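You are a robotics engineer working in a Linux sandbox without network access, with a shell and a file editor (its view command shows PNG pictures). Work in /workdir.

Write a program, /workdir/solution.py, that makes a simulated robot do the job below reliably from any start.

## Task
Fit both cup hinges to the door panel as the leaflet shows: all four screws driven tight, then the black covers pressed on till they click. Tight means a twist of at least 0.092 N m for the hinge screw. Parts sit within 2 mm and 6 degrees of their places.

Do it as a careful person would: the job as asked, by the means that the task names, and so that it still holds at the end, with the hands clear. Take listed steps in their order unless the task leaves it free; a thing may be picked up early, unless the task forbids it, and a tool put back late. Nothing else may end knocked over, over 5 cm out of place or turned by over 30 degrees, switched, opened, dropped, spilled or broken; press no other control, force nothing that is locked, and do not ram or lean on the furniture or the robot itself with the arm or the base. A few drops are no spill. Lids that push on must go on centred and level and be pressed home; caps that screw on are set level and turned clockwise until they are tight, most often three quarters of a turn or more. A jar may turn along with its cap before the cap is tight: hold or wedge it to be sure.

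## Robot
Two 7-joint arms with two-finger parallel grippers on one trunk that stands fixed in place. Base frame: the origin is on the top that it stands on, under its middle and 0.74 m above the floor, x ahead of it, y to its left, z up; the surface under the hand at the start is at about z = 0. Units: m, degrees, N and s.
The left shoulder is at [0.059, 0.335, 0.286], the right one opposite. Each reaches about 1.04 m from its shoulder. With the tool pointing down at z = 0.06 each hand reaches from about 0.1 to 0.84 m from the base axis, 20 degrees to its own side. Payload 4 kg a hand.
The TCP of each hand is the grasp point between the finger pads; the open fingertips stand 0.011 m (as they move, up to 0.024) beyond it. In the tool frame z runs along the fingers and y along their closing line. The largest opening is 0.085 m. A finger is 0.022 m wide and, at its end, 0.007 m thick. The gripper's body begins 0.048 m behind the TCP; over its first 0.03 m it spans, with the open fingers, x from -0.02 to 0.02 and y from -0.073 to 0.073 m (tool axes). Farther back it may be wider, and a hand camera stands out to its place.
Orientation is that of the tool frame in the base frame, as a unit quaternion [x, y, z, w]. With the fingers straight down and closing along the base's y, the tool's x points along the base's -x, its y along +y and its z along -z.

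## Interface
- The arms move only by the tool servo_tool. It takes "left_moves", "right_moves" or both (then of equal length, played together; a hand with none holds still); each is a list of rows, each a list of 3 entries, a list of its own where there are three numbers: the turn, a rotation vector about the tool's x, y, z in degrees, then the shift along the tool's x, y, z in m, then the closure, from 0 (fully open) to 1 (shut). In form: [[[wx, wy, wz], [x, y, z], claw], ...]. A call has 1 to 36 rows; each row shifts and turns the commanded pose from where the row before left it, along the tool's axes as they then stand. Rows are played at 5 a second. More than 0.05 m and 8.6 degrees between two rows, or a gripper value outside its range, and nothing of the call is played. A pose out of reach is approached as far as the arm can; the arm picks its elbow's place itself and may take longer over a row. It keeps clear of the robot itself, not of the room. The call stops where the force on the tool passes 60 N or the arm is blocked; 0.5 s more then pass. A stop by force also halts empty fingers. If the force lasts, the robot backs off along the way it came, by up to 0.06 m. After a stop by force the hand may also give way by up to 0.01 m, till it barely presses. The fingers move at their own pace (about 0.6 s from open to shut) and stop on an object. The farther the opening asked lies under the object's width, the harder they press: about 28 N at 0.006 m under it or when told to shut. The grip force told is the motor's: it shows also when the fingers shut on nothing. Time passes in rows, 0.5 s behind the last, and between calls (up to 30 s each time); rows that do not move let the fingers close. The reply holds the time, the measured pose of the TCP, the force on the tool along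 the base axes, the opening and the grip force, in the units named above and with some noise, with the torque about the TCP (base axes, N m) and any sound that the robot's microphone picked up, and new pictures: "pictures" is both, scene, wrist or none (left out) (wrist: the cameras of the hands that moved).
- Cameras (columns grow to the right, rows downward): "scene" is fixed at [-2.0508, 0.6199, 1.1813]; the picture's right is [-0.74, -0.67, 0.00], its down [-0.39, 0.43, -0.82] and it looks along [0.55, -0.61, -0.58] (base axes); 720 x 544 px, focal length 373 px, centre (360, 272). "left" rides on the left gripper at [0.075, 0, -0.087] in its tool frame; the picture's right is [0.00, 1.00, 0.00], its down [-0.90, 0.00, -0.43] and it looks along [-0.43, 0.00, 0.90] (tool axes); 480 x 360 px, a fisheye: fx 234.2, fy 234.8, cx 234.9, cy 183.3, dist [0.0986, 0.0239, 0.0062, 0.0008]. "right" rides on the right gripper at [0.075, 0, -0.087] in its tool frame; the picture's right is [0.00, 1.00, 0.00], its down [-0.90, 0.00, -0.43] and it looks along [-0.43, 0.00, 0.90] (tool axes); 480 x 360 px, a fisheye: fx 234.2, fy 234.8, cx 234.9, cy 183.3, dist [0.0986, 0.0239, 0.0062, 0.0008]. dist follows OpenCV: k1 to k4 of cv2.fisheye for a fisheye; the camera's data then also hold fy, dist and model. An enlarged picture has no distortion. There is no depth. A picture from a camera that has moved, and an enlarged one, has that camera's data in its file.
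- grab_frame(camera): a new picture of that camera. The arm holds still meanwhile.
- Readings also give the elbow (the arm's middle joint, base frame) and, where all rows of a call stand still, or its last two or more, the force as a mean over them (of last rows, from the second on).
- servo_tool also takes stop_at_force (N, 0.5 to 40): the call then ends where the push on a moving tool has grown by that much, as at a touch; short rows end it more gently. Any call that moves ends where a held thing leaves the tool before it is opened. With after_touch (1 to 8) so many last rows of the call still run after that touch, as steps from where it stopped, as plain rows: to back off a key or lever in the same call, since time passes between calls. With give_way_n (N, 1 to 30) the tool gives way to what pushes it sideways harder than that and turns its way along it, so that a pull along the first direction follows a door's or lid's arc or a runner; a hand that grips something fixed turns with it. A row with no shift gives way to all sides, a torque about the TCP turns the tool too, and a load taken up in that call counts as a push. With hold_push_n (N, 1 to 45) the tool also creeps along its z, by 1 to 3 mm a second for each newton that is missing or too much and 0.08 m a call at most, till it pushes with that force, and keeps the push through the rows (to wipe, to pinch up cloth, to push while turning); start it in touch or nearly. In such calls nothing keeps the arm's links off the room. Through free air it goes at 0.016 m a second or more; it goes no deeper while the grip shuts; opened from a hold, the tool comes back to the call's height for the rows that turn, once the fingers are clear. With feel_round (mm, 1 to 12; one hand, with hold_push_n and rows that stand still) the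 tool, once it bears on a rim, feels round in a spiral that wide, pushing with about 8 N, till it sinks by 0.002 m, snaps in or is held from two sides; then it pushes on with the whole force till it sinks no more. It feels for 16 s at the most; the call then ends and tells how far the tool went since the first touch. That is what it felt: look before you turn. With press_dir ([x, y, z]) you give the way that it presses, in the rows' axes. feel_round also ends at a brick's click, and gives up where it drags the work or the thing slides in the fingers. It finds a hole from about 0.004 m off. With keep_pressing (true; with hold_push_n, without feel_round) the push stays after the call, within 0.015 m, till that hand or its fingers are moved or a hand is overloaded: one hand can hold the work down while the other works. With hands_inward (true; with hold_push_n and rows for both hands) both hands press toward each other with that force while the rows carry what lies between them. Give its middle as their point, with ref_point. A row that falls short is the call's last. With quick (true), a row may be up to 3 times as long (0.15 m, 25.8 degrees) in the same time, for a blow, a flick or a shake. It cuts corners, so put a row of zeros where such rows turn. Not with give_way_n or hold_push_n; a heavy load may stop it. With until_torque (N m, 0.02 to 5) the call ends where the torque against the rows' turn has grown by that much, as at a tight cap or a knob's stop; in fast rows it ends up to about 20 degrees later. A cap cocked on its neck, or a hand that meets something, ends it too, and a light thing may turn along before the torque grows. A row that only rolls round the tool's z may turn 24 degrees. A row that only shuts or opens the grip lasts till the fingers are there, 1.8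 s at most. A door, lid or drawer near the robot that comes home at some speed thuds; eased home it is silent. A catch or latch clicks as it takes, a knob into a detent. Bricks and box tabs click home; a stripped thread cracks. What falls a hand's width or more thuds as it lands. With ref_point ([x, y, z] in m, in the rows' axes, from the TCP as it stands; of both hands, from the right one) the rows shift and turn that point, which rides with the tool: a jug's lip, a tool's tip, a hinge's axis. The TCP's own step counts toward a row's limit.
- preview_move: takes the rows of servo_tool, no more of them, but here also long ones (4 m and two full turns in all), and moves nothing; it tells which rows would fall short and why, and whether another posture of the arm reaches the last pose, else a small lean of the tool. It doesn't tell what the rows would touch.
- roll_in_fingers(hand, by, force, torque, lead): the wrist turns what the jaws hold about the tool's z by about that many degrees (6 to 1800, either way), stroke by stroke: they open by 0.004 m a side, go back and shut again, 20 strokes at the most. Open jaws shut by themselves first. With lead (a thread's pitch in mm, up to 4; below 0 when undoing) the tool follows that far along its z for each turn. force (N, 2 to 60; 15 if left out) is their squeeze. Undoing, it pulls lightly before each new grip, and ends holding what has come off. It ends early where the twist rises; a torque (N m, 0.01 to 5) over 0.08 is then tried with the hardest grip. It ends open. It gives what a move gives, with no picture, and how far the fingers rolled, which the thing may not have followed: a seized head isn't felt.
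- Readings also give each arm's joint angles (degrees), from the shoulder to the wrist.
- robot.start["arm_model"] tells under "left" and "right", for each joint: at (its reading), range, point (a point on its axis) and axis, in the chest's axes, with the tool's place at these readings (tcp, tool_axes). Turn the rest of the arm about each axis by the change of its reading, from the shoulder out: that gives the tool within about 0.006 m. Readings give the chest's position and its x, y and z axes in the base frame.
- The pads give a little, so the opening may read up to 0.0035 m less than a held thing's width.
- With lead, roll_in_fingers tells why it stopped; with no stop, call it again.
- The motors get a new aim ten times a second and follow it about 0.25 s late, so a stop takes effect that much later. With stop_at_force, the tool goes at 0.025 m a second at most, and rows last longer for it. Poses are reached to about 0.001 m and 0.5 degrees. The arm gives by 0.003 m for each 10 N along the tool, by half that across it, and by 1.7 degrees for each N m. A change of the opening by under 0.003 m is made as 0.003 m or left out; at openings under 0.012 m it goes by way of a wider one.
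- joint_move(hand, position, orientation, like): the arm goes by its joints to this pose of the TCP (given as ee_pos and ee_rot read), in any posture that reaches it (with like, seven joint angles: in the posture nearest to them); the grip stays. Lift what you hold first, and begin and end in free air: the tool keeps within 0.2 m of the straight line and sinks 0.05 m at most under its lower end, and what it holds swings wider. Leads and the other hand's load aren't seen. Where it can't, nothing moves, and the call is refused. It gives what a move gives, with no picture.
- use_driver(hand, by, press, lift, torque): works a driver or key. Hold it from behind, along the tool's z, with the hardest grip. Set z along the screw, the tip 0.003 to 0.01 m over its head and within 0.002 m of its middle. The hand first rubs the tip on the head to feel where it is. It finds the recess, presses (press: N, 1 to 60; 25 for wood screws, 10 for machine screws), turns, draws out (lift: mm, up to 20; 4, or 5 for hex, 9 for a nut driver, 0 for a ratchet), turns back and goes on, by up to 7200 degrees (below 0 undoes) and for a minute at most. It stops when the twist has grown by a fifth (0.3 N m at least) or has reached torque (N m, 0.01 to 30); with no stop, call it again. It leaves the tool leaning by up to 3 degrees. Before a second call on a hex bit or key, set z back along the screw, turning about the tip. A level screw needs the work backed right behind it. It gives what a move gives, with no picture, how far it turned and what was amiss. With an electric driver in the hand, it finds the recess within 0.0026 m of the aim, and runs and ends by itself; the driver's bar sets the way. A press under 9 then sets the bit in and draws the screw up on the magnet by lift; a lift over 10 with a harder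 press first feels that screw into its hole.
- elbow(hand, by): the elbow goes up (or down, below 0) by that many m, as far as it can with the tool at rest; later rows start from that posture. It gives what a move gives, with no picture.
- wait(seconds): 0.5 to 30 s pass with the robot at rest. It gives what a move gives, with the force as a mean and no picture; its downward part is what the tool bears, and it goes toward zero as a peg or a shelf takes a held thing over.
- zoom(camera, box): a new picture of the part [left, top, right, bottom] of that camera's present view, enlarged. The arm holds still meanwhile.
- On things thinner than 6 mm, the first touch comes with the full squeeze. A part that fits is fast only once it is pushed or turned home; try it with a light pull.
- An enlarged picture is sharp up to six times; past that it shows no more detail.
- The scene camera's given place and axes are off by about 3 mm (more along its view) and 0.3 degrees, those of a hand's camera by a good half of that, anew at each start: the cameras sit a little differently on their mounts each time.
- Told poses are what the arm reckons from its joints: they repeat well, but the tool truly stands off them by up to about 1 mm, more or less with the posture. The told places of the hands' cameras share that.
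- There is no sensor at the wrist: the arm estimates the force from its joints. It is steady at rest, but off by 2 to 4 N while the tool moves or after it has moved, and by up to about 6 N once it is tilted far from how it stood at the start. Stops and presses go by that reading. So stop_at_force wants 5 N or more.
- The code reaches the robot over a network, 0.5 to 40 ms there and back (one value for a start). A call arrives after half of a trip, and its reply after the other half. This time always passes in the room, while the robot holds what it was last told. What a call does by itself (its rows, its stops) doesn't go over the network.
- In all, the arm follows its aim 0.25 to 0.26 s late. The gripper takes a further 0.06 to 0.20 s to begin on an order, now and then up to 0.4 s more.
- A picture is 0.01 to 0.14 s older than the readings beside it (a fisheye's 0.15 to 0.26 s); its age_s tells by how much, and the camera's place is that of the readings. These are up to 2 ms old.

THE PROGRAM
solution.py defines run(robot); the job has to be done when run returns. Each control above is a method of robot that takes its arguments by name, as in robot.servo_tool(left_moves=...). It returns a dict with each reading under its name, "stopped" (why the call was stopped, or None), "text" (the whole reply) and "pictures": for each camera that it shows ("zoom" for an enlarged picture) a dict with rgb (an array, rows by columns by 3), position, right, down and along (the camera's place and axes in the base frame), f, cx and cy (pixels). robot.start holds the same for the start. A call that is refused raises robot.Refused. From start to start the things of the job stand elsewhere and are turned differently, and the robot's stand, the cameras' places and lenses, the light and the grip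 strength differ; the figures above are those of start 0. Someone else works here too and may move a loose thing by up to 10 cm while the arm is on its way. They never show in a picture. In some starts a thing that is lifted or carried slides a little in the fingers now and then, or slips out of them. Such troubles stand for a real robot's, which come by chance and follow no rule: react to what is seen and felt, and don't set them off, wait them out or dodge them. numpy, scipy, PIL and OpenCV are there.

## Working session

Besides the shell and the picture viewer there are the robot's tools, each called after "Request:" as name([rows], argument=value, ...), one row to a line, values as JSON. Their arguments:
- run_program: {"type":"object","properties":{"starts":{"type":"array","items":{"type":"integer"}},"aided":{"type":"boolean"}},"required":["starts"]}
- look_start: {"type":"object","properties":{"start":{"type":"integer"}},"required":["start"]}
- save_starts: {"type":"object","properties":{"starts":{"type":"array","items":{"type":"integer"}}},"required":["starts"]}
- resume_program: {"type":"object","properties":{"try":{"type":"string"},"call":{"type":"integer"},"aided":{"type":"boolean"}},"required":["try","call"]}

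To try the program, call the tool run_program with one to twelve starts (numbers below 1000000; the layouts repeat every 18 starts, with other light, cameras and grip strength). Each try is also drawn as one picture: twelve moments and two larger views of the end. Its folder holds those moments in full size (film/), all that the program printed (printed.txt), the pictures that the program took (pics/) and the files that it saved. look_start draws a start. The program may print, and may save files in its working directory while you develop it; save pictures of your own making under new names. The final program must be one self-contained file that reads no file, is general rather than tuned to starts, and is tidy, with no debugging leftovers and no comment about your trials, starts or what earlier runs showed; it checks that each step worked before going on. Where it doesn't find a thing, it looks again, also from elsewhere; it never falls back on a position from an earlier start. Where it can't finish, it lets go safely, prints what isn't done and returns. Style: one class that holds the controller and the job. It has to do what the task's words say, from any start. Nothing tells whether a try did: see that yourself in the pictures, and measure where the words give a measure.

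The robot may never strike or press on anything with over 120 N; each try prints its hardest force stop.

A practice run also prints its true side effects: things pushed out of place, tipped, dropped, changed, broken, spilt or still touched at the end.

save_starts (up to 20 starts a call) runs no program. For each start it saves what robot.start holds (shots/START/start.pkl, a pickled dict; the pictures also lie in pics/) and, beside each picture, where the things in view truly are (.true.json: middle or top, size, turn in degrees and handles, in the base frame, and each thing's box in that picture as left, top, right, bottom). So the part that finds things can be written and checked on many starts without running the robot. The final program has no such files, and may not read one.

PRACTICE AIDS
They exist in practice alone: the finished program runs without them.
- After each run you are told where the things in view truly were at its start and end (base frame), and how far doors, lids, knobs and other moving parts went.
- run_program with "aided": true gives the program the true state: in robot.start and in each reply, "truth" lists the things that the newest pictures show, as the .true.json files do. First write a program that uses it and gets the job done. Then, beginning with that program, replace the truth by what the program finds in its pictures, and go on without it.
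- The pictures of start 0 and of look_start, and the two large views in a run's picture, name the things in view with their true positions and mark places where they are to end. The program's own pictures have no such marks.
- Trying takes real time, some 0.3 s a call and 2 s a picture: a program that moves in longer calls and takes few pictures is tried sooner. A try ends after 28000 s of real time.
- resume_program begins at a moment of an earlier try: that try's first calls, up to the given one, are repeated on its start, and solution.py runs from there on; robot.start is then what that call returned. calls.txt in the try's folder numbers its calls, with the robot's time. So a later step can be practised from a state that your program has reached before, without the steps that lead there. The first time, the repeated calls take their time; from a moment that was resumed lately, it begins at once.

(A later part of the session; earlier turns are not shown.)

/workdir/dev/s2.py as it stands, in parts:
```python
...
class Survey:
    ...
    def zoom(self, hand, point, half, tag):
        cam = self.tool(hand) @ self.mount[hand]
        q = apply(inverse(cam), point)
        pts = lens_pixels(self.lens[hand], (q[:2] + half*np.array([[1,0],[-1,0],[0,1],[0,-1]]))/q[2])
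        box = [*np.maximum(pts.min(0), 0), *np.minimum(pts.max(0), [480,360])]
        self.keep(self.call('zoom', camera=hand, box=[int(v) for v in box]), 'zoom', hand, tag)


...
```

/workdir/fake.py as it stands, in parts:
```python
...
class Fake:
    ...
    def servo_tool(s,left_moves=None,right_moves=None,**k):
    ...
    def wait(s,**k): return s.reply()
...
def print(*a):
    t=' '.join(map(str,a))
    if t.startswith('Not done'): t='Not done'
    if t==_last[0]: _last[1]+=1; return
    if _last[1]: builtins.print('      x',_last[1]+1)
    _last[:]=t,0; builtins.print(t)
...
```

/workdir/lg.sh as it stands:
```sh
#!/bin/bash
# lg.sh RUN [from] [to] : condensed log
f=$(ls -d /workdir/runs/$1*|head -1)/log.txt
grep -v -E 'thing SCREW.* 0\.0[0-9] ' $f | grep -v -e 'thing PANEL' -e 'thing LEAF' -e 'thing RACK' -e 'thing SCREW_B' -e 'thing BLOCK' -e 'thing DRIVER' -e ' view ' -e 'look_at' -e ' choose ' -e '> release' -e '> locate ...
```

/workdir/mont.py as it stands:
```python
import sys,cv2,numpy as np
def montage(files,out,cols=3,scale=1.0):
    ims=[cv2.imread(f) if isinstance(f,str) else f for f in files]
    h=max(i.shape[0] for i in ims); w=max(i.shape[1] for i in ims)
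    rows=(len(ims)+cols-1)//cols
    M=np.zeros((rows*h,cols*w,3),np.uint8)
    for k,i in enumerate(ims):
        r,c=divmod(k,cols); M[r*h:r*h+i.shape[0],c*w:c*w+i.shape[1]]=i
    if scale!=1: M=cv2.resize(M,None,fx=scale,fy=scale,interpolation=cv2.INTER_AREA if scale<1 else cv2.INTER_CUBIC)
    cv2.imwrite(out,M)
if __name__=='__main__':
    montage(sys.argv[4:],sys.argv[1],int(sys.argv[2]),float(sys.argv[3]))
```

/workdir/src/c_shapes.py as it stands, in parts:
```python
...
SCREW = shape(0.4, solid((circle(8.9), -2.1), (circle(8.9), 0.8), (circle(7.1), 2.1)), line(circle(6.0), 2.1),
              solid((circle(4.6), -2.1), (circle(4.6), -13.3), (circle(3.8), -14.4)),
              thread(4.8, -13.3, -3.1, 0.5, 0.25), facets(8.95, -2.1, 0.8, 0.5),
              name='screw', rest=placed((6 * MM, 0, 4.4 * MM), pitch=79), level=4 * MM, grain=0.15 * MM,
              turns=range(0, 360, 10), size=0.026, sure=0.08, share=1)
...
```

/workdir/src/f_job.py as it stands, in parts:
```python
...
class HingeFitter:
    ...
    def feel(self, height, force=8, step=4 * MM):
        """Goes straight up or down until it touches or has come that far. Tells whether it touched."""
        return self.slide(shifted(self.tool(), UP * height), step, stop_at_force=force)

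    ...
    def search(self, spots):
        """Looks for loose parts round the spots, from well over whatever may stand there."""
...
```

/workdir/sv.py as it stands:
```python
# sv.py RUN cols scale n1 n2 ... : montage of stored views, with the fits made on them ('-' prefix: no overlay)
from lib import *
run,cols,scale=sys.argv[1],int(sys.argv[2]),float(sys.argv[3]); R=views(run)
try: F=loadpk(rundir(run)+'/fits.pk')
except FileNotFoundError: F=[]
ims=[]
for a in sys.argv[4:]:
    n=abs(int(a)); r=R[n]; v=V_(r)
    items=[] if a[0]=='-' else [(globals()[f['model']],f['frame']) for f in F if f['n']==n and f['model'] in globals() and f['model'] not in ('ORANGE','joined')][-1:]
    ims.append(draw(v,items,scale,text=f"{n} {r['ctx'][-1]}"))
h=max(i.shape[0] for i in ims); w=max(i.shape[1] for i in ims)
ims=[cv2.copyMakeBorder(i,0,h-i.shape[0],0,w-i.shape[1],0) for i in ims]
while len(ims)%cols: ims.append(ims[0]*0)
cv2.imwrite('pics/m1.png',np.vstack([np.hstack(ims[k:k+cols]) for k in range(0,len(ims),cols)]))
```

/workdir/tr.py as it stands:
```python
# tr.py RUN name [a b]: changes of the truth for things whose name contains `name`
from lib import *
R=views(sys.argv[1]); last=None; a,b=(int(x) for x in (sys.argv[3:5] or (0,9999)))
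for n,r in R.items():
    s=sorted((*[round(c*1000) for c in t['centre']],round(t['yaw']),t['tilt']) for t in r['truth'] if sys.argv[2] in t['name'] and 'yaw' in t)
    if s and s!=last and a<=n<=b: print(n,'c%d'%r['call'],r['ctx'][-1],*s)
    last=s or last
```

```bash
cd /workdir && python sv.py 035_start100 4 0.7 78 -78 79 -79 && python tr.py 035_start100 screw 70 90; python tr.py 035_start100 cover 1 90; W=200 ./lg.sh 035_start97 440 900 | grep -v -e glitter -e 'thing ' | head -90
```

```text
70 c351 locate (195, 65, 8, -90, 0) (293, -193, 3, -23, 79) (387, -27, 21, -115, 79) (430, 282, 159, 0, 0) (465, -36, 26, -128, 0)
71 c368 locate_load (195, 65, 8, -90, 0) (293, -193, 3, -23, 79) (350, 363, 15, 0, 0) (430, 282, 159, 0, 0) (434, 106, 50, 141, 1) (465, -36, 26, -128, 0)
72 c369 locate_panel (195, 65, 8, -90, 0) (293, -193, 3, -23, 79) (350, 363, 15, 0, 0) (430, 282, 159, 0, 0) (434, 106, 50, 141, 1) (460, 8, 26, -157, 0) (465, -36, 26, -128, 0)
73 c370 locate_panel (195, 65, 8, -90, 0) (293, -193, 3, -23, 79) (350, 363, 15, 0, 0) (430, 282, 159, 0, 0) (434, 106, 50, 141, 1) (465, -36, 26, -128, 0)
74 c389 locate_panel (195, 65, 8, -90, 0) (293, -193, 3, -23, 79) (350, 363, 15, 0, 0) (430, 282, 159, 0, 0) (446, 133, 25, 141, 0) (460, 8, 26, -157, 0) (466, -36, 26, -128, 0)
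75 c390 locate_panel (195, 65, 8, -90, 0) (293, -193, 3, -23, 79) (350, 363, 15, 0, 0) (430, 282, 159, 0, 0) (446, 133, 25, 141, 0) (466, -36, 26, -128, 0)
77 c401 locate (195, 65, 8, -90, 0) (293, -193, 3, -23, 79) (466, -36, 26, -128, 0)
79 c419 locate (195, 65, 8, -90, 0) (297, -190, 3, -27, 79) (466, -36, 26, -128, 0)
80 c432 locate (195, 65, 8, -90, 0) (301, -186, 3, -23, 79) (466, -36, 26, -128, 0)
82 c475 locate (195, 65, 8, -90, 0) (350, 363, 15, 0, 0) (379, 62, 21, 27, 79) (430, 282, 159, 0, 0) (466, -36, 26, -128, 0)
84 c498 locate_load (195, 65, 8, -90, 0) (350, 363, 15, 0, 0) (429, 150, 50, 52, 2) (430, 282, 159, 0, 0) (446, 133, 25, 141, 0) (466, -36, 26, -128, 0)
85 c499 locate_panel (195, 65, 8, -90, 0) (350, 363, 15, 0, 0) (429, 150, 50, 52, 2) (430, 282, 159, 0, 0) (466, -36, 26, -128, 0)
87 c517 locate_panel (195, 65, 8, -90, 0) (350, 363, 15, 0, 0) (430, 282, 159, 0, 0) (441, 177, 25, 52, 0) (446, 133, 25, 141, 0) (466, -36, 26, -128, 0)
89 c519 locate_screw (195, 65, 8, -90, 0) (350, 363, 15, 0, 0) (430, 282, 159, 0, 0) (441, 177, 25, 52, 0) (466, -36, 26, -128, 0)
90 c529 locate_driver (350, 363, 15, 0, 0) (430, 282, 159, 0, 0) (441, 177, 25, 52, 0) (466, -36, 26, -128, 0)
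1 c7 calibrate (218, -55, 5, -157, 0) (278, -180, 5, -113, 0)
81 c451 locate (218, -55, 5, -157, 0) (387, -27, 23, 120, 0)
 441.5 c258 at l (-3.8 -105.2 56.1|-23 40) J [71, 53, -10, 89, -27, 65, 142]
 442.7 c260 fit v66 match SCREW (-7.9 -97.5 14.4|65.5 79.0 0.0) 0.19
 442.7 c260 fit v66 match SCREW (-8.4 -97.0 4.4|66.6 79.0 -0.0) 0.26
 447.6 c262 feel False (-3.5 -105.5 28.1|-23 40) F [-0.9, 0.2, 0.3] load None
 460.1 c272 !! TROUBLE in take : the fingers did not get hold of the screw
 460.1 c272 > stand_screw l the left screw of the right hinge
 470.5 c275 at l (-11.6 -102.8 57.8|-11 20) J [84, 41, -2, 104, -27, 44, 126]
 471.7 c277 fit v67 match SCREW (1.8 -105.1 14.4|-59.1 79.0 0.0) 0.15
 471.7 c277 fit v67 match SCREW (-13.0 -102.3 4.4|61.1 79.0 0.0) 0.21
 476.6 c279 feel False (-15.9 -107.0 29.3|-17 20) F [-2.7, -1.6, 0.5] load None
 488.0 c288 !! TROUBLE in take : the fingers did not get hold of the screw
 488.0 c288 > stand_screw l the left screw of the right hinge
 493.2 c290 at l (269.1 -103.3 66.0|-0 5) J [68, 41, 11, 96, -16, 47, 132]
 493.2 c291 fit v68 match SCREW (238.3 -102.4 4.4|29.4 79.0 0.0) 0.15
 508.0 c296 at l (237.6 -102.4 54.9|30 0) J [81, 41, 20, 101, -20, 42, 100]
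 508.0 c297 fit v69 match SCREW (238.7 -102.1 4.4|34.5 79.0 0.0) 0.25
 512.1 c299 feel False (238.9 -101.7 27.5|34 -0) F [-0.3, -1.6, 1.2] load None
 516.3 c302 hold True (0.1 0.0 20.3|180.0 -79.0 180.0) off (-0.6 0.0 -0.0|0.0 0.0 0.0) open 0.0088 grip 29.8
 516.3 c302 >>> set_down l
 520.7 c306 at l (195.1 -10.2 72.3|30 0) J [83, 30, 20, 121, -20, 32, 102]
 524.1 c308 feel False (194.4 -11.7 46.4|30 -0) F [-0.6, -0.4, 1.7] load (194.4 -11.7 26.1|30.2 78.7 0.3)
 525.3 c309 hover True (194.3 -11.7 47.6|30 0) F [-1.2, -0.9, 1.8] load (194.2 -11.8 27.3|29.5 79.1 -0.4)
 527.2 c310 feel False (194.4 -11.5 42.5|30 0) F [-1.1, -1.2, 2.5] load (194.2 -11.6 22.2|30.2 79.2 0.3)
 533.2 c314 at l (230.6 7.3 76.3|30 17) J [54, 31, 8, 120, -34, 38, 131]
 533.2 c315 fit v70 match SCREW (194.0 -11.4 22.4|28.7 79.0 -0.0) 0.21
 538.7 c318 at l (207.2 -3.9 70.6|29 62) J [23, 57, -7, 107, -47, 68, 162]
 538.7 c319 fit v71 match SCREW (194.0 -11.3 22.4|29.0 79.0 -0.0) 0.27
 542.9 c321 feel False (207.5 -3.9 41.5|29 62) F [-1.7, 0.3, 0.5] load None
 547.0 c324 hold True (-8.3 0.0 21.4|180.0 -17.0 180.0) off (0.1 0.0 0.3|0.0 0.0 0.0) open 0.0088 grip 29.7
 554.2 c328 at l (298.2 -13.6 74.3|1 -17) J [80, 32, 18, 119, 15, 24, 100]
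 554.2 c329 fit v72 best_guess SCREW (312.4 -13.1 55.8|1.3 -0.0 0.3) 0.29 from 
 554.2 c329 hold True (-8.1 0.1 21.9|-180.0 -17.0 -179.9) off (0.1 0.1 -0.3|-0.0 0.0 0.1) open 0.0088 grip 29.9
 554.2 c331 fit v74 best_guess joined (242.2 76.0 0.0|1.5 0.0 0.0) 0.57 from 
 554.2 c331 fit v74 refine joined (242.1 76.2 0.0|1.4 0.0 0.0) 0.58
 554.2 c331 fit v74 refine joined (242.0 76.2 0.0|1.6 0.0 0.0) 0.61
 558.9 c333 feel False (298.2 14.5 54.1|1 -17) F [0.1, -1.7, -0.1] load (312.3 14.8 35.5|1.2 0.1 -0.3)
 561.1 c335 hover True (297.2 14.9 54.6|1 -17) F [0.9, -1.4, 0.2] load (311.5 15.3 36.2|1.3 -0.4 0.1)
 563.0 c336 * servo_tool stop: row 7 (left hand): c (297.1 15.0 50.3|1 -17) F [0.5, -0.9, -0.9]
 564.2 c337 feel True (297.1 14.9 50.3|1 -17) F [-0.1, -0.3, 1.2] load (311.3 15.2 31.8|1.2 -0.2 -0.0)
 569.0 c342 fit v76 best_guess joined (242.1 76.2 0.0|1.5 0.0 0.0) 0.49 from 
 569.0 c342 fit v76 refine joined (241.9 76.2 0.2|1.5 0.0 0.0) 0.52
 569.0 c342 fit v76 refine joined (241.9 76.2 0.1|1.7 0.0 0.0) 0.47
 569.0 c343 fit v77 best_guess SCREW (312.6 16.3 30.4|1.6 0.0 0.0) 0.30 from 
 569.0 c343 fit v77 best_guess BARE_HOLE (312.3 15.8 18.1|1.6 0.0 0.0) 0.17 from 
 569.0 c343 screw seat (0.8 0.4 12.3|-0.0 0.0 0.0)
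 569.0 c343 > stand_screw l the right screw of the left hinge
 573.8 c345 at l (162.9 -228.4 47.7|30 29) J [57, 52, -13, 87, -29, 43, 107]
 573.8 c346 fit v78 match SCREW (113.1 -255.9 4.4|80.5 79.0 0.0) 0.19
 587.4 c350 at l (268.7 629.1 351.5|-125 0) J [0, 12, 69, 92, -11, 84, 14]
 591.9 c352 * joint_move stop: (269.2 629.6 349.9|-125 -0) F [-0.3, -0.2, 0.1]
 611.4 c356 at l (113.4 -254.8 55.2|-115 -20) J [72, 45, -11, 95, -9, 25, -136]
 612.8 c358 fit v79 match SCREW (112.9 -256.8 4.4|76.7 79.0 -0.0) 0.26
 616.9 c360 feel False (112.7 -257.2 29.1|-118 -20) F [0.5, -1.0, 1.3] load None
 632.6 c373 hold True (7.7 0.0 21.7|-5.5 -59.2 170.0) off (-0.2 0.1 -0.4|-0.0 0.0 -0.0) open 0.0096 grip 30.0
 632.6 c373 >>> set_down l
 636.5 c375 at l (193.8 74.1 74.1|165 -20) J [19, 41, -44, 119, 18, 46, -59]
 640.0 c377 feel False (192.0 74.9 50.0|165 -20) F [-2.5, 0.3, -0.1] load (191.8 74.9 27.0|-0.6 79.0 -0.8)
 641.1 c378 hover True (193.5 74.5 49.2|165 -20) F [-2.6, -0.6, -0.2] load (193.3 74.6 26.2|0.5 79.1 0.7)
 643.1 c379 feel False (193.4 73.8 45.1|165 -20) F [-2.4, -0.7, 1.7] load (193.2 73.9 22.1|0.5 79.1 0.7)
 658.2 c386 at l (232.7 72.8 76.3|-0 17) J [14, 39, -43, 119, 18, 43, 113]
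 658.2 c387 fit v80 match SCREW (193.9 74.3 22.5|-2.9 79.0 -0.0) 0.20
 670.9 c391 at l (267.7 630.1 349.5|-125 -0) J [-38, 7, 21, 91, -3, 82, 3]
 684.1 c396 at r (208.5 73.5 69.6|-3 62) J [36, 66, -12, 77, -31, 86, 148]
 684.1 c397 fit v81 match SCREW (194.3 73.7 22.5|-1.8 79.0 -0.0) 0.19
 688.1 c399 feel False (209.4 73.5 42.1|-2 62) F [-0.3, 0.1, 0.7] load None
 692.3 c402 hold True (-7.8 0.0 21.2|180.0 -17.0 180.0) off (-0.4 0.0 0.3|0.0 0.0 0.0) open 0.0088 grip 30.1
 698.2 c406 at r (295.0 110.1 74.5|2 -17) J [84, 39, 19, 103, 6, 33, 107]
 698.2 c407 fit v82 best_guess SCREW (308.6 110.5 55.8|1.6 0.2 -2.7) 0.30 from 
 698.2 c407 hold True (-7.6 0.0 21.9|-180.0 -17.0 177.5) off (-0.4 0.0 -0.4|-0.0 -0.0 -2.5) open 0.0088 grip 29.8
 698.2 c409 fit v84 best_guess joined (242.0 76.2 0.0|1.0 0.0 0.0) 0.51 from 
 698.2 c409 fit v84 refine joined (242.0 76.2 0.0|1.0 0.0 0.0) 0.51
 698.2 c409 fit v84 refine joined (242.7 75.8 0.0|1.4 0.0 0.0) 0.54
 702.8 c411 feel False (295.3 138.5 54.5|1 -17) F [0.6, 1.3, 0.7] load (309.1 139.7 35.9|1.2 -0.3 0.2)
 710.6 c418 hover True (295.4 139.1 54.2|1 -17) F [0.9, 1.3, -1.2] load (309.0 140.1 35.5|1.3 0.1 -0.3)
 713.1 c419 * servo_tool stop: row 9 (right hand): (295.4 139.1 50.8|1 -17) F [0.1, 0.3, 0.7]
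 714.2 c420 feel True (295.4 139.1 50.8|1 -17) F [0.6, 0.7, 0.2] load (309.0 140.1 32.1|1.3 0.1 -0.3)
 719.0 c425 fit v86 best_guess joined (242.3 77.0 0.0|0.8 0.0 0.0) 0.44 from 
 719.0 c425 fit v86 refine joined (241.8 76.9 0.5|0.8 0.0 0.0) 0.44
 719.0 c425 fit v86 refine joined (242.7 76.6 0.2|1.2 0.0 0.0) 0.43
 719.0 c426 fit v87 best_guess SCREW (307.9 140.1 33.0|1.0 0.0 0.0) 0.28 from 
 719.0 c426 fit v87 best_guess BARE_HOLE (310.1 140.5 18.2|1.0 0.0 0.0) 0.13 from 
 719.0 c426 screw seat (-1.4 -0.4 14.8|-0.0 0.0 0.0)
 719.0 c426 > stand_screw r the left screw of the left hinge
 735.4 c429 at r (271.1 -621.3 351.8|125 0) J [11, 21, 91, 93, -21, 87, 26]
 738.3 c431 * joint_move stop: (271.8 -621.8 350.0|125 0) F [0.5, 1.7, -0.3]
 751.6 c435 at l (-10.9 -110.3 56.3|151 -35) J [67, 54, -24, 88, -10, 62, -50]
 752.9 c437 fit v88 match SCREW (18.7 -126.8 14.4|-34.8 79.0 0.0) 0.12
 752.9 c437 fit v88 match SCREW (-20.6 -107.5 4.4|78.3 79.0 -0.0) 0.17
 752.9 c437 !! FALSE from take
 773.0 c440 at l (271.3 629.0 350.4|-125 0) J [-36, 7, 22, 91, -3, 82, 4]
```

View /workdir/pics/m1.png

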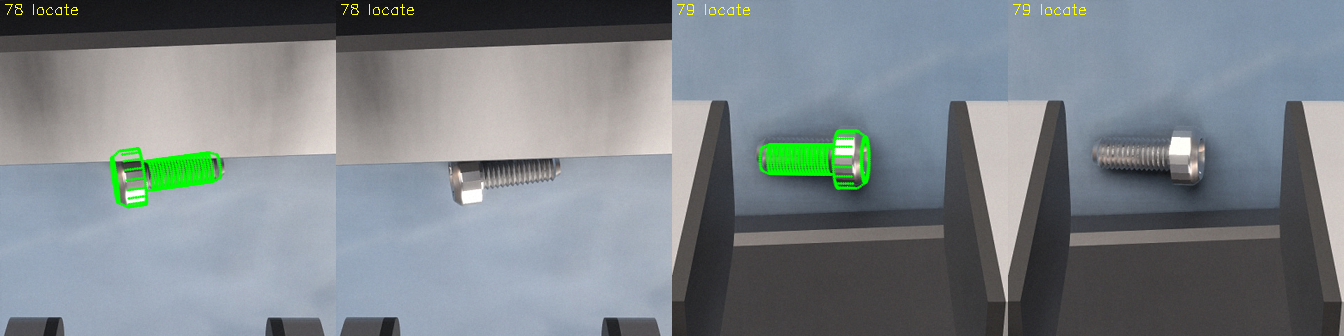

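```bash
cd /workdir && grep -h -o 'the [a-z]* slipped' runs/0{20,27,32,33,34,35}*/log.txt | sort | uniq -c; grep -h 'slipped' runs/0{20,27,32,33,34,35}*/log.txt | awk '{print $1}' | sort -n | tr '\n' ' '; echo; for f in runs/0{27,32,33,34,35}*/log.txt; do grep -E 'hold True.*open 0.01[4-8]' $f | grep -v -E 'open 0.01(6[5-9]|7)' | sed "s|^|${f:5:12} |" | cut -c1-140; done | head; echo; for f in runs/0{27,32,33,34,35}*/log.txt; do grep -E -B3 'did not get hold' $f | grep -E 'fit|feel' | sed "s|^|${f:5:12} |" | cut -c1-120; done
```

```text
      1 the cover slipped
      4 the hinge slipped
     13 the screw slipped
130.2 132.2 190.2 235.5 238.2 238.2 243.1 363.9 394.0 425.9 428.7 444.8 465.2 492.5 718.5 754.9 886.7 1198.1 
027_start61/ 1014.8 c570     hold True (-8.6 6.0 21.2|150.4 -67.3 117.7) off (0.1 -0.2 -0.0|-0.0 0.0 0.0) open 0.0163

027_start64/  694.3 c446     fit v86 match SCREW (288.5 -202.9 14.4|-113.7 79.0 0.0) 0.16 from (289.9 -197.7 14.4|-115.5
027_start64/  698.1 c448     feel False (288.3 -202.9 37.7|66 -0) F [0.4, 0.2, 1.0] load None
027_start64/  728.5 c464     fit v88 match SCREW (292.1 -192.9 14.4|-109.6 79.0 -0.0) 0.16 from (292.5 -193.6 14.4|-109.
027_start64/  732.2 c466     feel False (292.9 -192.8 37.5|-109 0) F [0.2, -1.2, -0.2] load None
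027_start64/  746.5 c475     fit v89 match SCREW (292.0 -192.8 14.4|-110.5 79.0 0.0) 0.13 from (292.1 -192.9 14.4|-109.6
027_start64/  750.5 c477     feel False (292.0 -192.8 37.6|-110 0) F [-1.0, 1.1, -1.1] load None
027_start64/  762.5 c485     fit v90 match SCREW (292.2 -193.0 14.4|-110.2 79.0 0.0) 0.15 from (292.0 -192.8 14.4|-110.5
027_start64/  766.1 c487     feel False (292.3 -192.4 36.7|-110 -0) F [-1.4, 0.8, -0.8] load None
027_start64/  813.5 c511     fit v92 match SCREW (288.2 -202.8 14.4|-111.6 79.0 -0.0) 0.19 from (288.5 -202.5 14.4|-111.
027_start64/  817.3 c513     feel False (288.4 -203.3 37.6|69 0) F [1.0, 0.8, 1.1] load None
027_start64/  829.8 c521     fit v93 match SCREW (288.4 -202.7 14.4|-111.8 79.0 0.0) 0.18 from (288.2 -202.8 14.4|-111.6
027_start64/  833.4 c523     feel False (287.7 -203.2 38.1|68 -0) F [1.5, -0.9, -0.3] load None
027_start64/  856.6 c541     fit v94 match SCREW (288.4 -202.9 14.4|-111.1 79.0 -0.0) 0.18 from (288.4 -202.7 14.4|-111.
027_start64/  860.2 c543     feel False (288.6 -203.2 37.6|69 0) F [0.3, 1.4, 1.5] load None
033_start82/  536.1 c307     feel False (292.6 -193.2 29.4|-26 -20) F [-1.1, 2.1, -1.8] load None
035_start100  715.5 c408     feel False (293.3 -192.9 29.1|-25 -20) F [-0.6, -1.5, 0.9] load None
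035_start100  738.8 c419     fit v79 match SCREW (294.1 -195.1 4.4|-113.0 79.0 0.0) 0.23 from (299.0 -193.2 4.4|0.0 79.0
035_start100  742.9 c421     feel False (296.8 -189.8 29.2|157 20) F [0.4, -0.8, 0.1] load None
035_start101  318.3 c196     fit v53 match SCREW (186.3 -201.2 4.4|38.3 79.0 0.0) 0.26 from (187.8 -204.9 4.4|0.0 79.0 0
035_start101  322.3 c198     feel False (202.3 -192.2 26.8|38 62) F [-1.0, -0.1, 0.0] load None
035_start103  429.7 c267     fit v63 match SCREW (221.5 -88.3 4.4|28.4 79.0 0.0) 0.25 from (222.0 -90.8 4.4|0.0 79.0 0.0
035_start103  433.8 c269     feel False (235.1 -81.2 23.8|28 62) F [0.7, 2.3, 2.0] load None
035_start97/  447.6 c262     feel False (-3.5 -105.5 28.1|-23 40) F [-0.9, 0.2, 0.3] load None
035_start97/  476.6 c279     feel False (-15.9 -107.0 29.3|-17 20) F [-2.7, -1.6, 0.5] load None
035_start97/  791.2 c446     feel False (-16.8 -115.1 28.7|171 -35) F [-2.9, 0.8, -0.2] load None
```

```bash
cd /workdir && cp -r src src_ctx9 && sed -n 421,426p runs/035_start100/calls.txt && cat > solution.py <<'EOF'
def run(robot):
    z = [[0, 0, 0], [0, 0, 0]]
    print(robot.start['left_ee_pos'], robot.start['left_opening'])
    robot.zoom(camera='left', box=[170, 110, 300, 240])
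    r = robot.servo_tool(left_moves=[z + [1.0]] * 3)
    print(r['left_opening'], r['left_finger_force'], r['left_ee_pos'], r['left_force'])
    robot.zoom(camera='left', box=[170, 110, 300, 240])
    r = robot.wait(seconds=1)
    print(r['left_opening'], r['left_finger_force'], r['left_ee_pos'], r['left_force'])
EOF
```

```text
421 742.9 s servo_tool
422 744.0 s servo_tool
423 745.5 s servo_tool
424 747.3 s servo_tool
425 748.6 s servo_tool
426 757.3 s servo_tool
```

Request:
resume_program(try="035_start100", call=422, aided=true)

```text
start 100: the program ran to its end; ended at 747 s after 4 calls; force stops 0; side effects: hg screw is still touched; picture: runs/036_start100/film.png
truly, at the start (base frame, m): laminated door panel middle [0.386, 0.063, 0.009], turned -84.0 degrees; cup hinge middle [0.4, -0.194, 0.038], turned -17.0 degrees; cup hinge middle [0.556, -0.211, 0.038], turned 119.0 degrees; hinge screw middle [0.293, -0.193, 0.003], turned -23.0 degrees; hinge screw middle [0.129, 0.133, 0.003], turned -103.0 degrees; hinge screw middle [0.203, -0.168, 0.003], turned 28.0 degrees; hinge screw middle [0.15, -0.045, 0.003], turned 135.0 degrees; hinge cover middle [0.218, -0.055, 0.005], turned -157.0 degrees; hinge cover middle [0.278, -0.18, 0.005], turned -113.0 degrees; electric cross screwdriver middle [0.43, 0.282, 0.159], turned 0.0 degrees; way bar (green end pushed in: it drives in; red: o middle [0.43, 0.277, 0.108], slid to 0.005 (shut -0.005, open 0.005); plywood drawer bottom middle [0.472, -0.37, 0.084], turned -90.0 degrees; electric cross screwdriver shaft middle [0.43, 0.283, 0.055], turned to -0.0 degrees (shut 0.0, open 360.0); tool block middle [0.43, 0.283, 0.035], turned 0.0 degrees; door hinges leaflet middle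 [0.622, 0.091, 0.133], turned -88.0 degrees; long divider middle [0.439, -0.37, 0.032], turned -90.0 degrees
truly, at the end (base frame, m): laminated door panel middle [0.386, 0.063, 0.009], turned -84.0 degrees; cup hinge middle [0.474, -0.013, 0.044], turned -84.0 degrees; cup hinge middle [0.455, 0.156, 0.044], turned -83.0 degrees; hinge screw middle [0.3, -0.187, 0.004], turned -20.0 degrees; hinge screw middle [0.446, 0.133, 0.025], turned 141.0 degrees; hinge screw middle [0.466, -0.036, 0.026], turned -128.0 degrees; hinge screw middle [0.46, 0.008, 0.026], turned -157.0 degrees; hinge cover middle [0.218, -0.055, 0.005], turned -157.0 degrees; hinge cover middle [0.278, -0.18, 0.005], turned -113.0 degrees; short divider middle [0.295, -0.37, 0.032], turned -90.0 degrees; short divider middle [0.331, -0.37, 0.032], turned -90.0 degrees; short divider middle [0.367, -0.37, 0.032], turned -90.0 degrees; divider rack middle [0.385, -0.37, 0.013], turned -90.0 degrees; long divider middle [0.403, -0.37, 0.032], turned -90.0 degrees; long divider middle [0.439, -0.37, 0.032], turned -90.0 degrees; plywood drawer bottom middle [0.472, -0.37, 0.084], turned -90.0 degrees
truly, parts that move: way bar (green end pushed in: it drives in; red: o slides from -5 (shut) to 5 (open) mm: 5 at the start, 5 to 5 on the way, 5 at the end; electric cross screwdriver shaft turns from 0 (shut) to 360 (open) degrees: -0 at the start, -0 to -0 on the way, -0 at the end
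[0.297, -0.1896, 0.0272] 0.0268
0.0039 28.5 [0.2963, -0.1922, 0.0317] [0.8, -0.4, 8.4]
0.0039 28.5 [0.2965, -0.1921, 0.0317] [0.9, -0.4, 8.4]
```

```bash
cd /workdir && cat > st3.py <<'EOF'
# st3.py PREFIX.. : screw grasps by skew -> outcome
import sys,glob,re,collections
S=collections.defaultdict(list)
for p in sys.argv[1:]:
  for d in sorted(glob.glob('/workdir/runs/'+p+'*')):
    try: L=open(d+'/log.txt').read().split('\n')
    except: continue
    fits=[];feel=None
    for l in L:
        if '> take' in l: fits=[];feel=None
        m=re.search(r'match SCREW \(\S+ \S+ \S+\|(\S+) .*?\) (\S+) ',l)
        if m: fits.append((float(m[2]),float(m[1])))
        m=re.search(r'feel \w+ \(\S+ \S+ \S+\|(\S+) (\S+)\).*load None',l)
        if m and fits and not feel: feel=(float(m[1]),float(m[2]))
        if feel and ('hold True' in l or 'did not get hold of the screw' in l):
            sk=abs((feel[0]-max(fits)[1]+90)%180-90)
            S[round(sk/15)*15].append(re.search(r'open (\S+)',l)[1] if 'hold True' in l else 'X'+d[-3:]); fits=[];feel=None
for k in sorted(S): print(k,len(S[k]),collections.Counter(S[k]).most_common(12))
EOF
python st3.py 027 032 033 034 035
```

```text
0 280 [('0.0088', 158), ('0.0089', 39), ('0.0087', 33), ('0.009', 19), ('0.0086', 15), ('Xt64', 7), ('0.0092', 3), ('0.0094', 2), ('0.0093', 1), ('0.0091', 1), ('X101', 1), ('X103', 1)]
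15 4 [('0.0096', 3), ('0.0092', 1)]
30 1 [('0.0096', 1)]
75 1 [('Xt97', 1)]
90 12 [('0.0173', 4), ('X100', 2), ('Xt97', 2), ('0.0163', 1), ('Xt82', 1), ('0.0178', 1), ('0.0168', 1)]
```

```bash
cd /workdir && awk '$1>=1440 && $1<=1640' runs/035_start97/log.txt | grep -v -e ' view ' -e 'thing ' -e glitter -e 'refine' -e '\* servo' | cut -c1-170 | head -70; python tr.py 035_start97 cover
```

```text
1443.2 c811     feel True (311.5 -7.4 38.7|0 0) F [0.5, 1.1, 1.4] load (311.7 -7.2 19.8|0.3 -0.0 0.2)
1445.5 c813     feel False (311.3 -8.0 38.9|0 0) F [2.6, 0.3, 0.5] load (311.6 -7.8 20.0|0.2 -0.1 0.2)
1446.6 c814     hover True (311.3 -7.7 38.9|0 0) F [2.7, -1.5, 2.8] load (311.6 -7.7 20.0|0.2 -0.1 -0.2)
1446.6 c814  >> press r
1454.5 c821  >> release r
1461.5 c824     feel False (311.6 -8.2 119.2|0 0) F [1.9, 0.7, -1.3] load None
1461.5 c824  > fit_cover r the left hinge
1461.5 c824  >> fetch r cover
1461.5 c824     choose 0 finite 0 -> None 0.0s
1461.5 c824     choose 29 finite 29 -> None 0.4s
1461.5 c824  >>> park r
1473.6 c827     at r (271.9 -623.1 348.2|125 -0) J [-2, 10, 63, 93, -9, 83, 11]
1474.4 c828     * elbow stop:  heard: None turned None (271.9 -622.9 348.3|125 -0) F [0.6, -0.6, -1.2] T [0.16, 0.12, -0.05] open 0.0852
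1475.4 c829     * joint_move stop:  heard: None turned None (271.4 -622.5 349.7|125 -0) F [1.5, -0.1, -1.3] T [0.11, 0.31, -0.08] open 0.0852
1475.4 c829     choose 29 finite 29 -> None 2.2s
1475.4 c829  !! TROUBLE in fetch : no way to take the cover was found
1475.4 c829  > fit_cover r the left hinge
1475.4 c829  >> fetch r cover
1475.4 c829  >>> look_at r
1478.0 c830     * elbow stop:  heard: None turned None (271.5 -622.4 349.6|125 -0) F [1.5, -0.1, -1.3] T [0.11, 0.31, -0.09] open 0.0852
1478.0 c830     choose 58 finite 58 -> ('left', np.float64(2.32), ['(68.0 -120.9 60.2|-30 17)']) 0.7s
1478.0 c830  >>>> park r
1487.8 c833     at l (67.2 -120.8 61.1|-30 17) J [48, 61, -61, 93, 40, 63, 93]
1487.8 c833  >>> locate l 
1487.8 c834     fit v157 match_askew COVER (29.5 -97.7 0.0|-58.4 0.0 0.0) 0.54 from (28.8 -96.5 0.0|-58.4 0.0 0.0)
1491.3 c835     * elbow stop:  heard: None turned None (67.1 -120.9 60.7|-30 17) F [-0.7, -0.1, -2.7] T [0.06, -0.23, 0.16] open 0.0724
1491.3 c835     choose 0 finite 0 -> None 0.0s
1491.3 c835     choose 29 finite 29 -> None 2.0s
1491.3 c835  >>> park l
1507.1 c840     at l (269.1 629.7 350.5|-125 -0) J [4, 15, 77, 92, -15, 85, 19]
1508.1 c841     * elbow stop:  heard: None turned None (269.2 629.7 350.5|-125 -0) F [-0.8, 1.3, -0.6] T [-0.24, -0.29, 0.11] open 0.0724
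1512.0 c842     * joint_move stop:  heard: None turned None (269.0 630.2 350.6|-125 -0) F [0.2, -1.3, -0.7] T [0.25, -0.22, 0.11] open 0.0724
1512.0 c842     choose 29 finite 29 -> None 1.7s
1512.0 c842  !! TROUBLE in fetch : no way to take the cover was found
1512.0 c842  > fit_cover l the left hinge
1512.0 c842  >> fetch l cover
1512.0 c842     choose 0 finite 0 -> None 0.0s
1512.0 c842     choose 29 finite 29 -> None 1.9s
1512.0 c842  >>> park l
1512.0 c842     choose 29 finite 29 -> None 1.8s
1512.0 c842  !! TROUBLE in fetch : no way to take the cover was found
1512.0 c842  > fit_cover l the left hinge
1512.0 c842  >> fetch l cover
1512.0 c842     choose 0 finite 0 -> None 0.0s
1512.0 c842     choose 29 finite 29 -> None 1.8s
1512.0 c842  >>> park l
1512.0 c842     choose 29 finite 29 -> None 1.8s
1512.0 c842  !! TROUBLE in fetch : no way to take the cover was found
1512.0 c842  > start_afresh l
1512.0 c842  >> park l
1512.0 c842  > fit_cover l the left hinge
1512.0 c842  >> fetch l cover
1512.0 c842  >>> search l
1512.0 c842  >>>> look_at l
1512.0 c842     choose 80 finite 80 -> ('left', np.float64(1.03), ['(429.7 209.4 313.8|90 8)']) 0.3s
1530.9 c844     at l (429.7 209.3 311.2|90 8) J [-19, 14, -39, 94, 1, 73, 71]
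1532.2 c851  >>>> look_at l
1533.5 c852     * elbow stop:  heard: None turned None (429.6 209.3 311.2|90 8) F [0.2, 0.1, -1.2] T [0.01, -0.13, 0.22] open 0.0852
1533.5 c852     choose 86 finite 86 -> ('left', np.float64(0.97), ['(66.2 149.0 313.8|-180 8)']) 0.4s
1537.8 c854     at l (66.6 149.1 313.7|-180 8) J [-6, -47, -40, 118, -24, 92, -28]
1537.8 c860  >>>> look_at l
1542.0 c861     * elbow stop:  heard: None turned None (66.5 149.4 313.9|180 8) F [-0.1, -2.0, 0.1] T [0.32, -0.24, 0.1] open 0.0852
1542.0 c861     choose 81 finite 81 -> ('right', np.float64(1.68), ['(191.1 -172.7 315.3|0 8)']) 1.1s
1542.0 c861  >>>>> park l
1549.8 c863     at l (268.4 629.3 348.6|-125 -0) J [4, 14, 75, 93, -14, 84, 18]
1551.0 c864     * elbow stop:  heard: None turned None (268.7 629.4 348.6|-125 -0) F [-1.4, -0.6, -1.7] T [0.19, -0.43, 0.08] open 0.0852
1554.7 c865     * joint_move stop:  heard: None turned None (268.8 629.9 349.8|-125 -0) F [-0.3, 1.1, -0.7] T [-0.21, -0.27, 0.2] open 0.0852
1562.2 c867     at r (189.5 -172.4 315.0|0 8) J [70, -11, 22, 115, -2, 81, 132]
1562.2 c873  >>>> look_at r
1562.2 c873     choose 74 finite 74 -> ('right', np.float64(0.85), ['(428.0 -168.6 321.5|-90 -4)']) 0.2s
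1 c10 calibrate (29, -98, 5, 32, 0) (378, -167, 5, 77, 0)
154 c793 locate_load (29, -98, 5, 32, 0) (302, -7, 99, 93, 0)
157 c834 locate (29, -98, 5, 32, 0) (311, -7, 23, 91, 0)
183 c912 locate (188, 77, 23, -180, 0) (311, -7, 23, 91, 0)
184 c922 locate_load (298, 161, 98, -90, 0) (311, -7, 23, 91, 0)
```

```bash
cd /workdir && awk '$1>=1562 && $1<=1660' runs/035_start97/log.txt | grep -v -e ' view ' -e 'thing [PLRDB]' -e 'thing SCREW' -e glitter -e 'refine' -e '\* servo' | cut -c1-170 | head -30; cat dbg3.py; cat lib.py | head -60
```

```text
1562.2 c867     at r (189.5 -172.4 315.0|0 8) J [70, -11, 22, 115, -2, 81, 132]
1562.2 c873  >>>> look_at r
1562.2 c873     choose 74 finite 74 -> ('right', np.float64(0.85), ['(428.0 -168.6 321.5|-90 -4)']) 0.2s
1566.5 c875     at r (428.9 -169.5 321.6|-90 -4) J [55, 16, 39, 88, -6, 81, 74]
1566.5 c881  >>>> find_parts r
1566.5 c881      thing HINGE (321.6 -7.9 6.7|0.2 0.0 0.0) 1.0  fitted
1566.5 c881      thing HINGE (320.5 162.1 6.7|0.2 0.0 0.0) 1.0  fitted
1566.5 c881      thing COVER (29.5 -97.7 0.0|-58.4 0.0 0.0) 1.0  
1566.5 c881      thing COVER (312.1 -7.9 18.2|0.2 0.0 0.0) 1.0  fitted
1581.0 c882     * elbow stop:  heard: None turned None (428.7 -169.5 321.7|-90 -4) F [-0.4, -0.4, -1.1] T [-0.07, -0.19, 0.11] open 0.0852
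1581.0 c882     choose 0 finite 0 -> None 0.0s
1584.1 c883     * elbow stop:  heard: None turned None (428.7 -169.5 321.7|-90 -4) F [-0.4, -0.4, -1.1] T [-0.08, -0.19, 0.11] open 0.0852
1584.1 c883     choose 29 finite 29 -> ('right', np.float64(15.78), ['(17.2 -105.3 63.1|-148 60)', '(203.1 76.3 81.3|0 60)']) 1.8s
1584.1 c883  >>> take r 
1596.9 c888     at r (16.8 -106.8 62.1|-149 60) J [24, -80, -114, 135, -29, 34, -89]
1596.9 c888  >>>> locate r 
1596.9 c889     fit v182 match_askew COVER (30.2 -97.1 0.0|-58.4 0.0 0.0) 0.55 from (29.5 -97.7 0.0|-58.4 0.0 0.0)
1602.2 c891     feel False (17.8 -104.3 25.5|-149 60) F [3.0, 4.8, -0.4] load None
1607.0 c894     hold True (-12.3 -0.0 24.2|90.0 0.0 120.0) off (-0.0 0.4 0.4|-0.0 0.0 0.0) open 0.0224 grip 29.7
1607.0 c894  >>> set_down r
1607.0 c894  >>>> bring r
1607.0 c894     choose 1 finite 1 -> ('right', np.float64(6.51), ['(203.4 76.3 80.9|0 60)']) 0.1s
1619.5 c898     at r (203.7 76.4 80.9|-0 60) J [45, 63, 1, 77, -38, 91, 154]
1623.5 c900     feel False (202.9 76.0 45.4|-0 60) F [-0.8, 0.1, 1.7] load (188.0 76.1 22.7|89.9 -0.1 0.1)
1624.7 c901     hover True (202.7 76.9 45.5|0 60) F [0.8, 0.9, 1.6] load (187.9 76.7 22.7|90.4 0.3 -0.3)
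1628.1 c903     feel True (202.7 76.9 40.5|0 60) F [-0.3, 1.4, 0.9] load (187.9 76.7 17.7|90.4 0.3 -0.3)
1628.1 c903  >>>> release r
1631.8 c905     choose 8 finite 8 -> ('right', np.float64(4.0), ['(188.6 76.3 77.6|-90 0)', '(299.0 162.0 112.6|0 0)']) 0.8s
1631.8 c905  >>> take r 
1641.9 c910     at r (187.9 76.1 77.3|-90 -0) J [94, 36, 31, 109, -27, 42, 43]
# dbg3.py RUN view x y: from parked arms, why routes to the grasps of the loose screw near (x,y) fail
import sys; args=sys.argv[1:]; sys.argv=sys.argv[:1]
exec(open('fake.py').read())
from lib import views
HINGE1,HINGE2=HINGES[1:3]
r=views(args[0])[int(args[1])]; n=int(args[0][-2:])%18; near=np.array([float(a) for a in args[2:4]])/1000
fk=Fake(pickle.load(open(f'shots/{n}/start.pkl','rb'))); j=Blind(fk); j.line=[]; j.wake()
j.things=[Item(model=globals()[m],frame=f,seat=s,score=1,certain=m!='SCREW' or s is not None,examined=True,moves=0,misses=0) for m,f,s in r['things']]
j.panel=next(t for t in j.things if t.model is PANEL); j.stand=j.things[0]
th=min(j.loose(SCREW),key=lambda t:np.linalg.norm(t.frame[:2,3]-near)); print(th.frame[:3,3],heading(th.frame[:3,0]))
rests=j.rests(SCREW); O=j.transfers(th,th.frame,lambda h:rests,False); seen=set()
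exec('def why'+open('dbg1.py').read().split('def why')[1].split('if len(args)')[0])
for o in O:
    k=o.stops[0][0].tobytes()+o.hand.encode()
    if k in seen: continue
    seen.add(k); g,sp,bx=o.stops[0]; w=route(j.arms[o.hand],j.joints(o.hand),j.tool(o.hand),g,sp,bx)
    print(o.hand,tool_pose(g).round(3),round(o.cost,1),w and (round(w.cost,1),np.degrees(w.joints).round()))
    if not w: why(j.arms[o.hand],j.joints(o.hand),j.tool(o.hand),g,sp,bx)
import glob,pickle,time,json,os,sys
for f in sorted(glob.glob('/workdir/src/[a-m]_*.py')): exec(compile(open(f).read(),f,'exec'))
from mont import montage
np.set_printoptions(precision=4,suppress=True,linewidth=170)
HINGE1, HINGE2, HINGE3, HINGE4, HINGE5, HINGE6 = HINGES[1:]
def old(run,n): return as_view(pickle.load(open(glob.glob(f'runs/{run}*/v{n:03d}_*.pkl')[0],'rb'))['pic'])
def draw(view,items,scale=2,others=(),text=''):
    im=cv2.resize(view.rgb[...,::-1],None,fx=scale,fy=scale,interpolation=cv2.INTER_CUBIC)
    for k,(m,f) in enumerate(items):
        p,_,_=outline(m,f,view,others)
        for u in (project(view,apply(f,p))+0.5)*scale-0.5:
            if abs(u).max()<5000: cv2.circle(im,(int(u[0]*16),int(u[1]*16)),12,(0,255,0),-1,cv2.LINE_AA,4)
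    cv2.putText(im,text,(3,14),0,0.5,(0,255,255),1)
    return im
def desc(f): return (f[:3,3]*1000).round(2).tolist(), Rotation.from_matrix(f[:3,:3]).as_euler('ZYX',degrees=True).round(1).tolist()
def rec(run): return pickle.load(open(glob.glob(f'runs/{run}*/views.pkl')[0],'rb'))
def ground(v,z,px=(240,240)):
    d=v.frame[:3,:3]@np.array([*((np.array(px)-v.centre)/v.focus),1]); return v.frame[:3,3]+d*(z-v.frame[2,3])/d[2]
def truth(V,name):
    return list({tuple(t['centre']):t for v in V for t in v['truth'] if t['name'].startswith(name)}.values())
def loadpk(path):
    out=[]
    with open(path,'rb') as f:
        while True:
            try: out.append(pickle.load(f))
            except EOFError: return out
def rundir(run): return sorted(glob.glob(f'/workdir/runs/{run}*'))[0]
def views(run):
    R={r['n']:r for r in loadpk(rundir(run)+'/views.pk')}
    return R
def V_(r,mask=True,load=False):
    front=[(fingers(round(r['opening']/MM)),r['tool'])] if mask else []
    if load and r['load']: front.append((globals()[r['load']],r['tool']@r['hold']))
    return as_view({**r['pic'],'rgb':cv2.imdecode(r['pic']['rgb'],1)[...,::-1]},r['cam'] if 'cam' in r else told_camera(r['pic'])@placed(r['offset']),front)
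RUNS=lambda p:[d[len('/workdir/runs/'):] for d in sorted(glob.glob('/workdir/runs/'+p+'*'))]
def job_at(r,drop=()):
    """A HingeFitter without a robot that knows what the run knew at a view."""
    g=globals()
    j=HingeFitter.__new__(HingeFitter); j.things=[]; j.mirages=[]; j.missed_at=[]; j.load=None; j.setbacks=0
    j.cups=[Item(seat=placed((x*MM,y*MM,CUP_FLOOR)),hinge=None) for x,y in CUPS]; j.holes=[Item(cup=c,y=y,screw=None) for c in j.cups for y in HOLES_Y]
    for m,f,s in r['things']:
        if m in drop and s is None: continue
        t=j.add(g[m],f); t.seat=s
        if m=='PANEL': j.panel=t
        if m=='WALL': j.wall=t
        if m=='HINGE' and s is not None: j.cups[int(s[1,3]>0)].hinge=t
    return j
```

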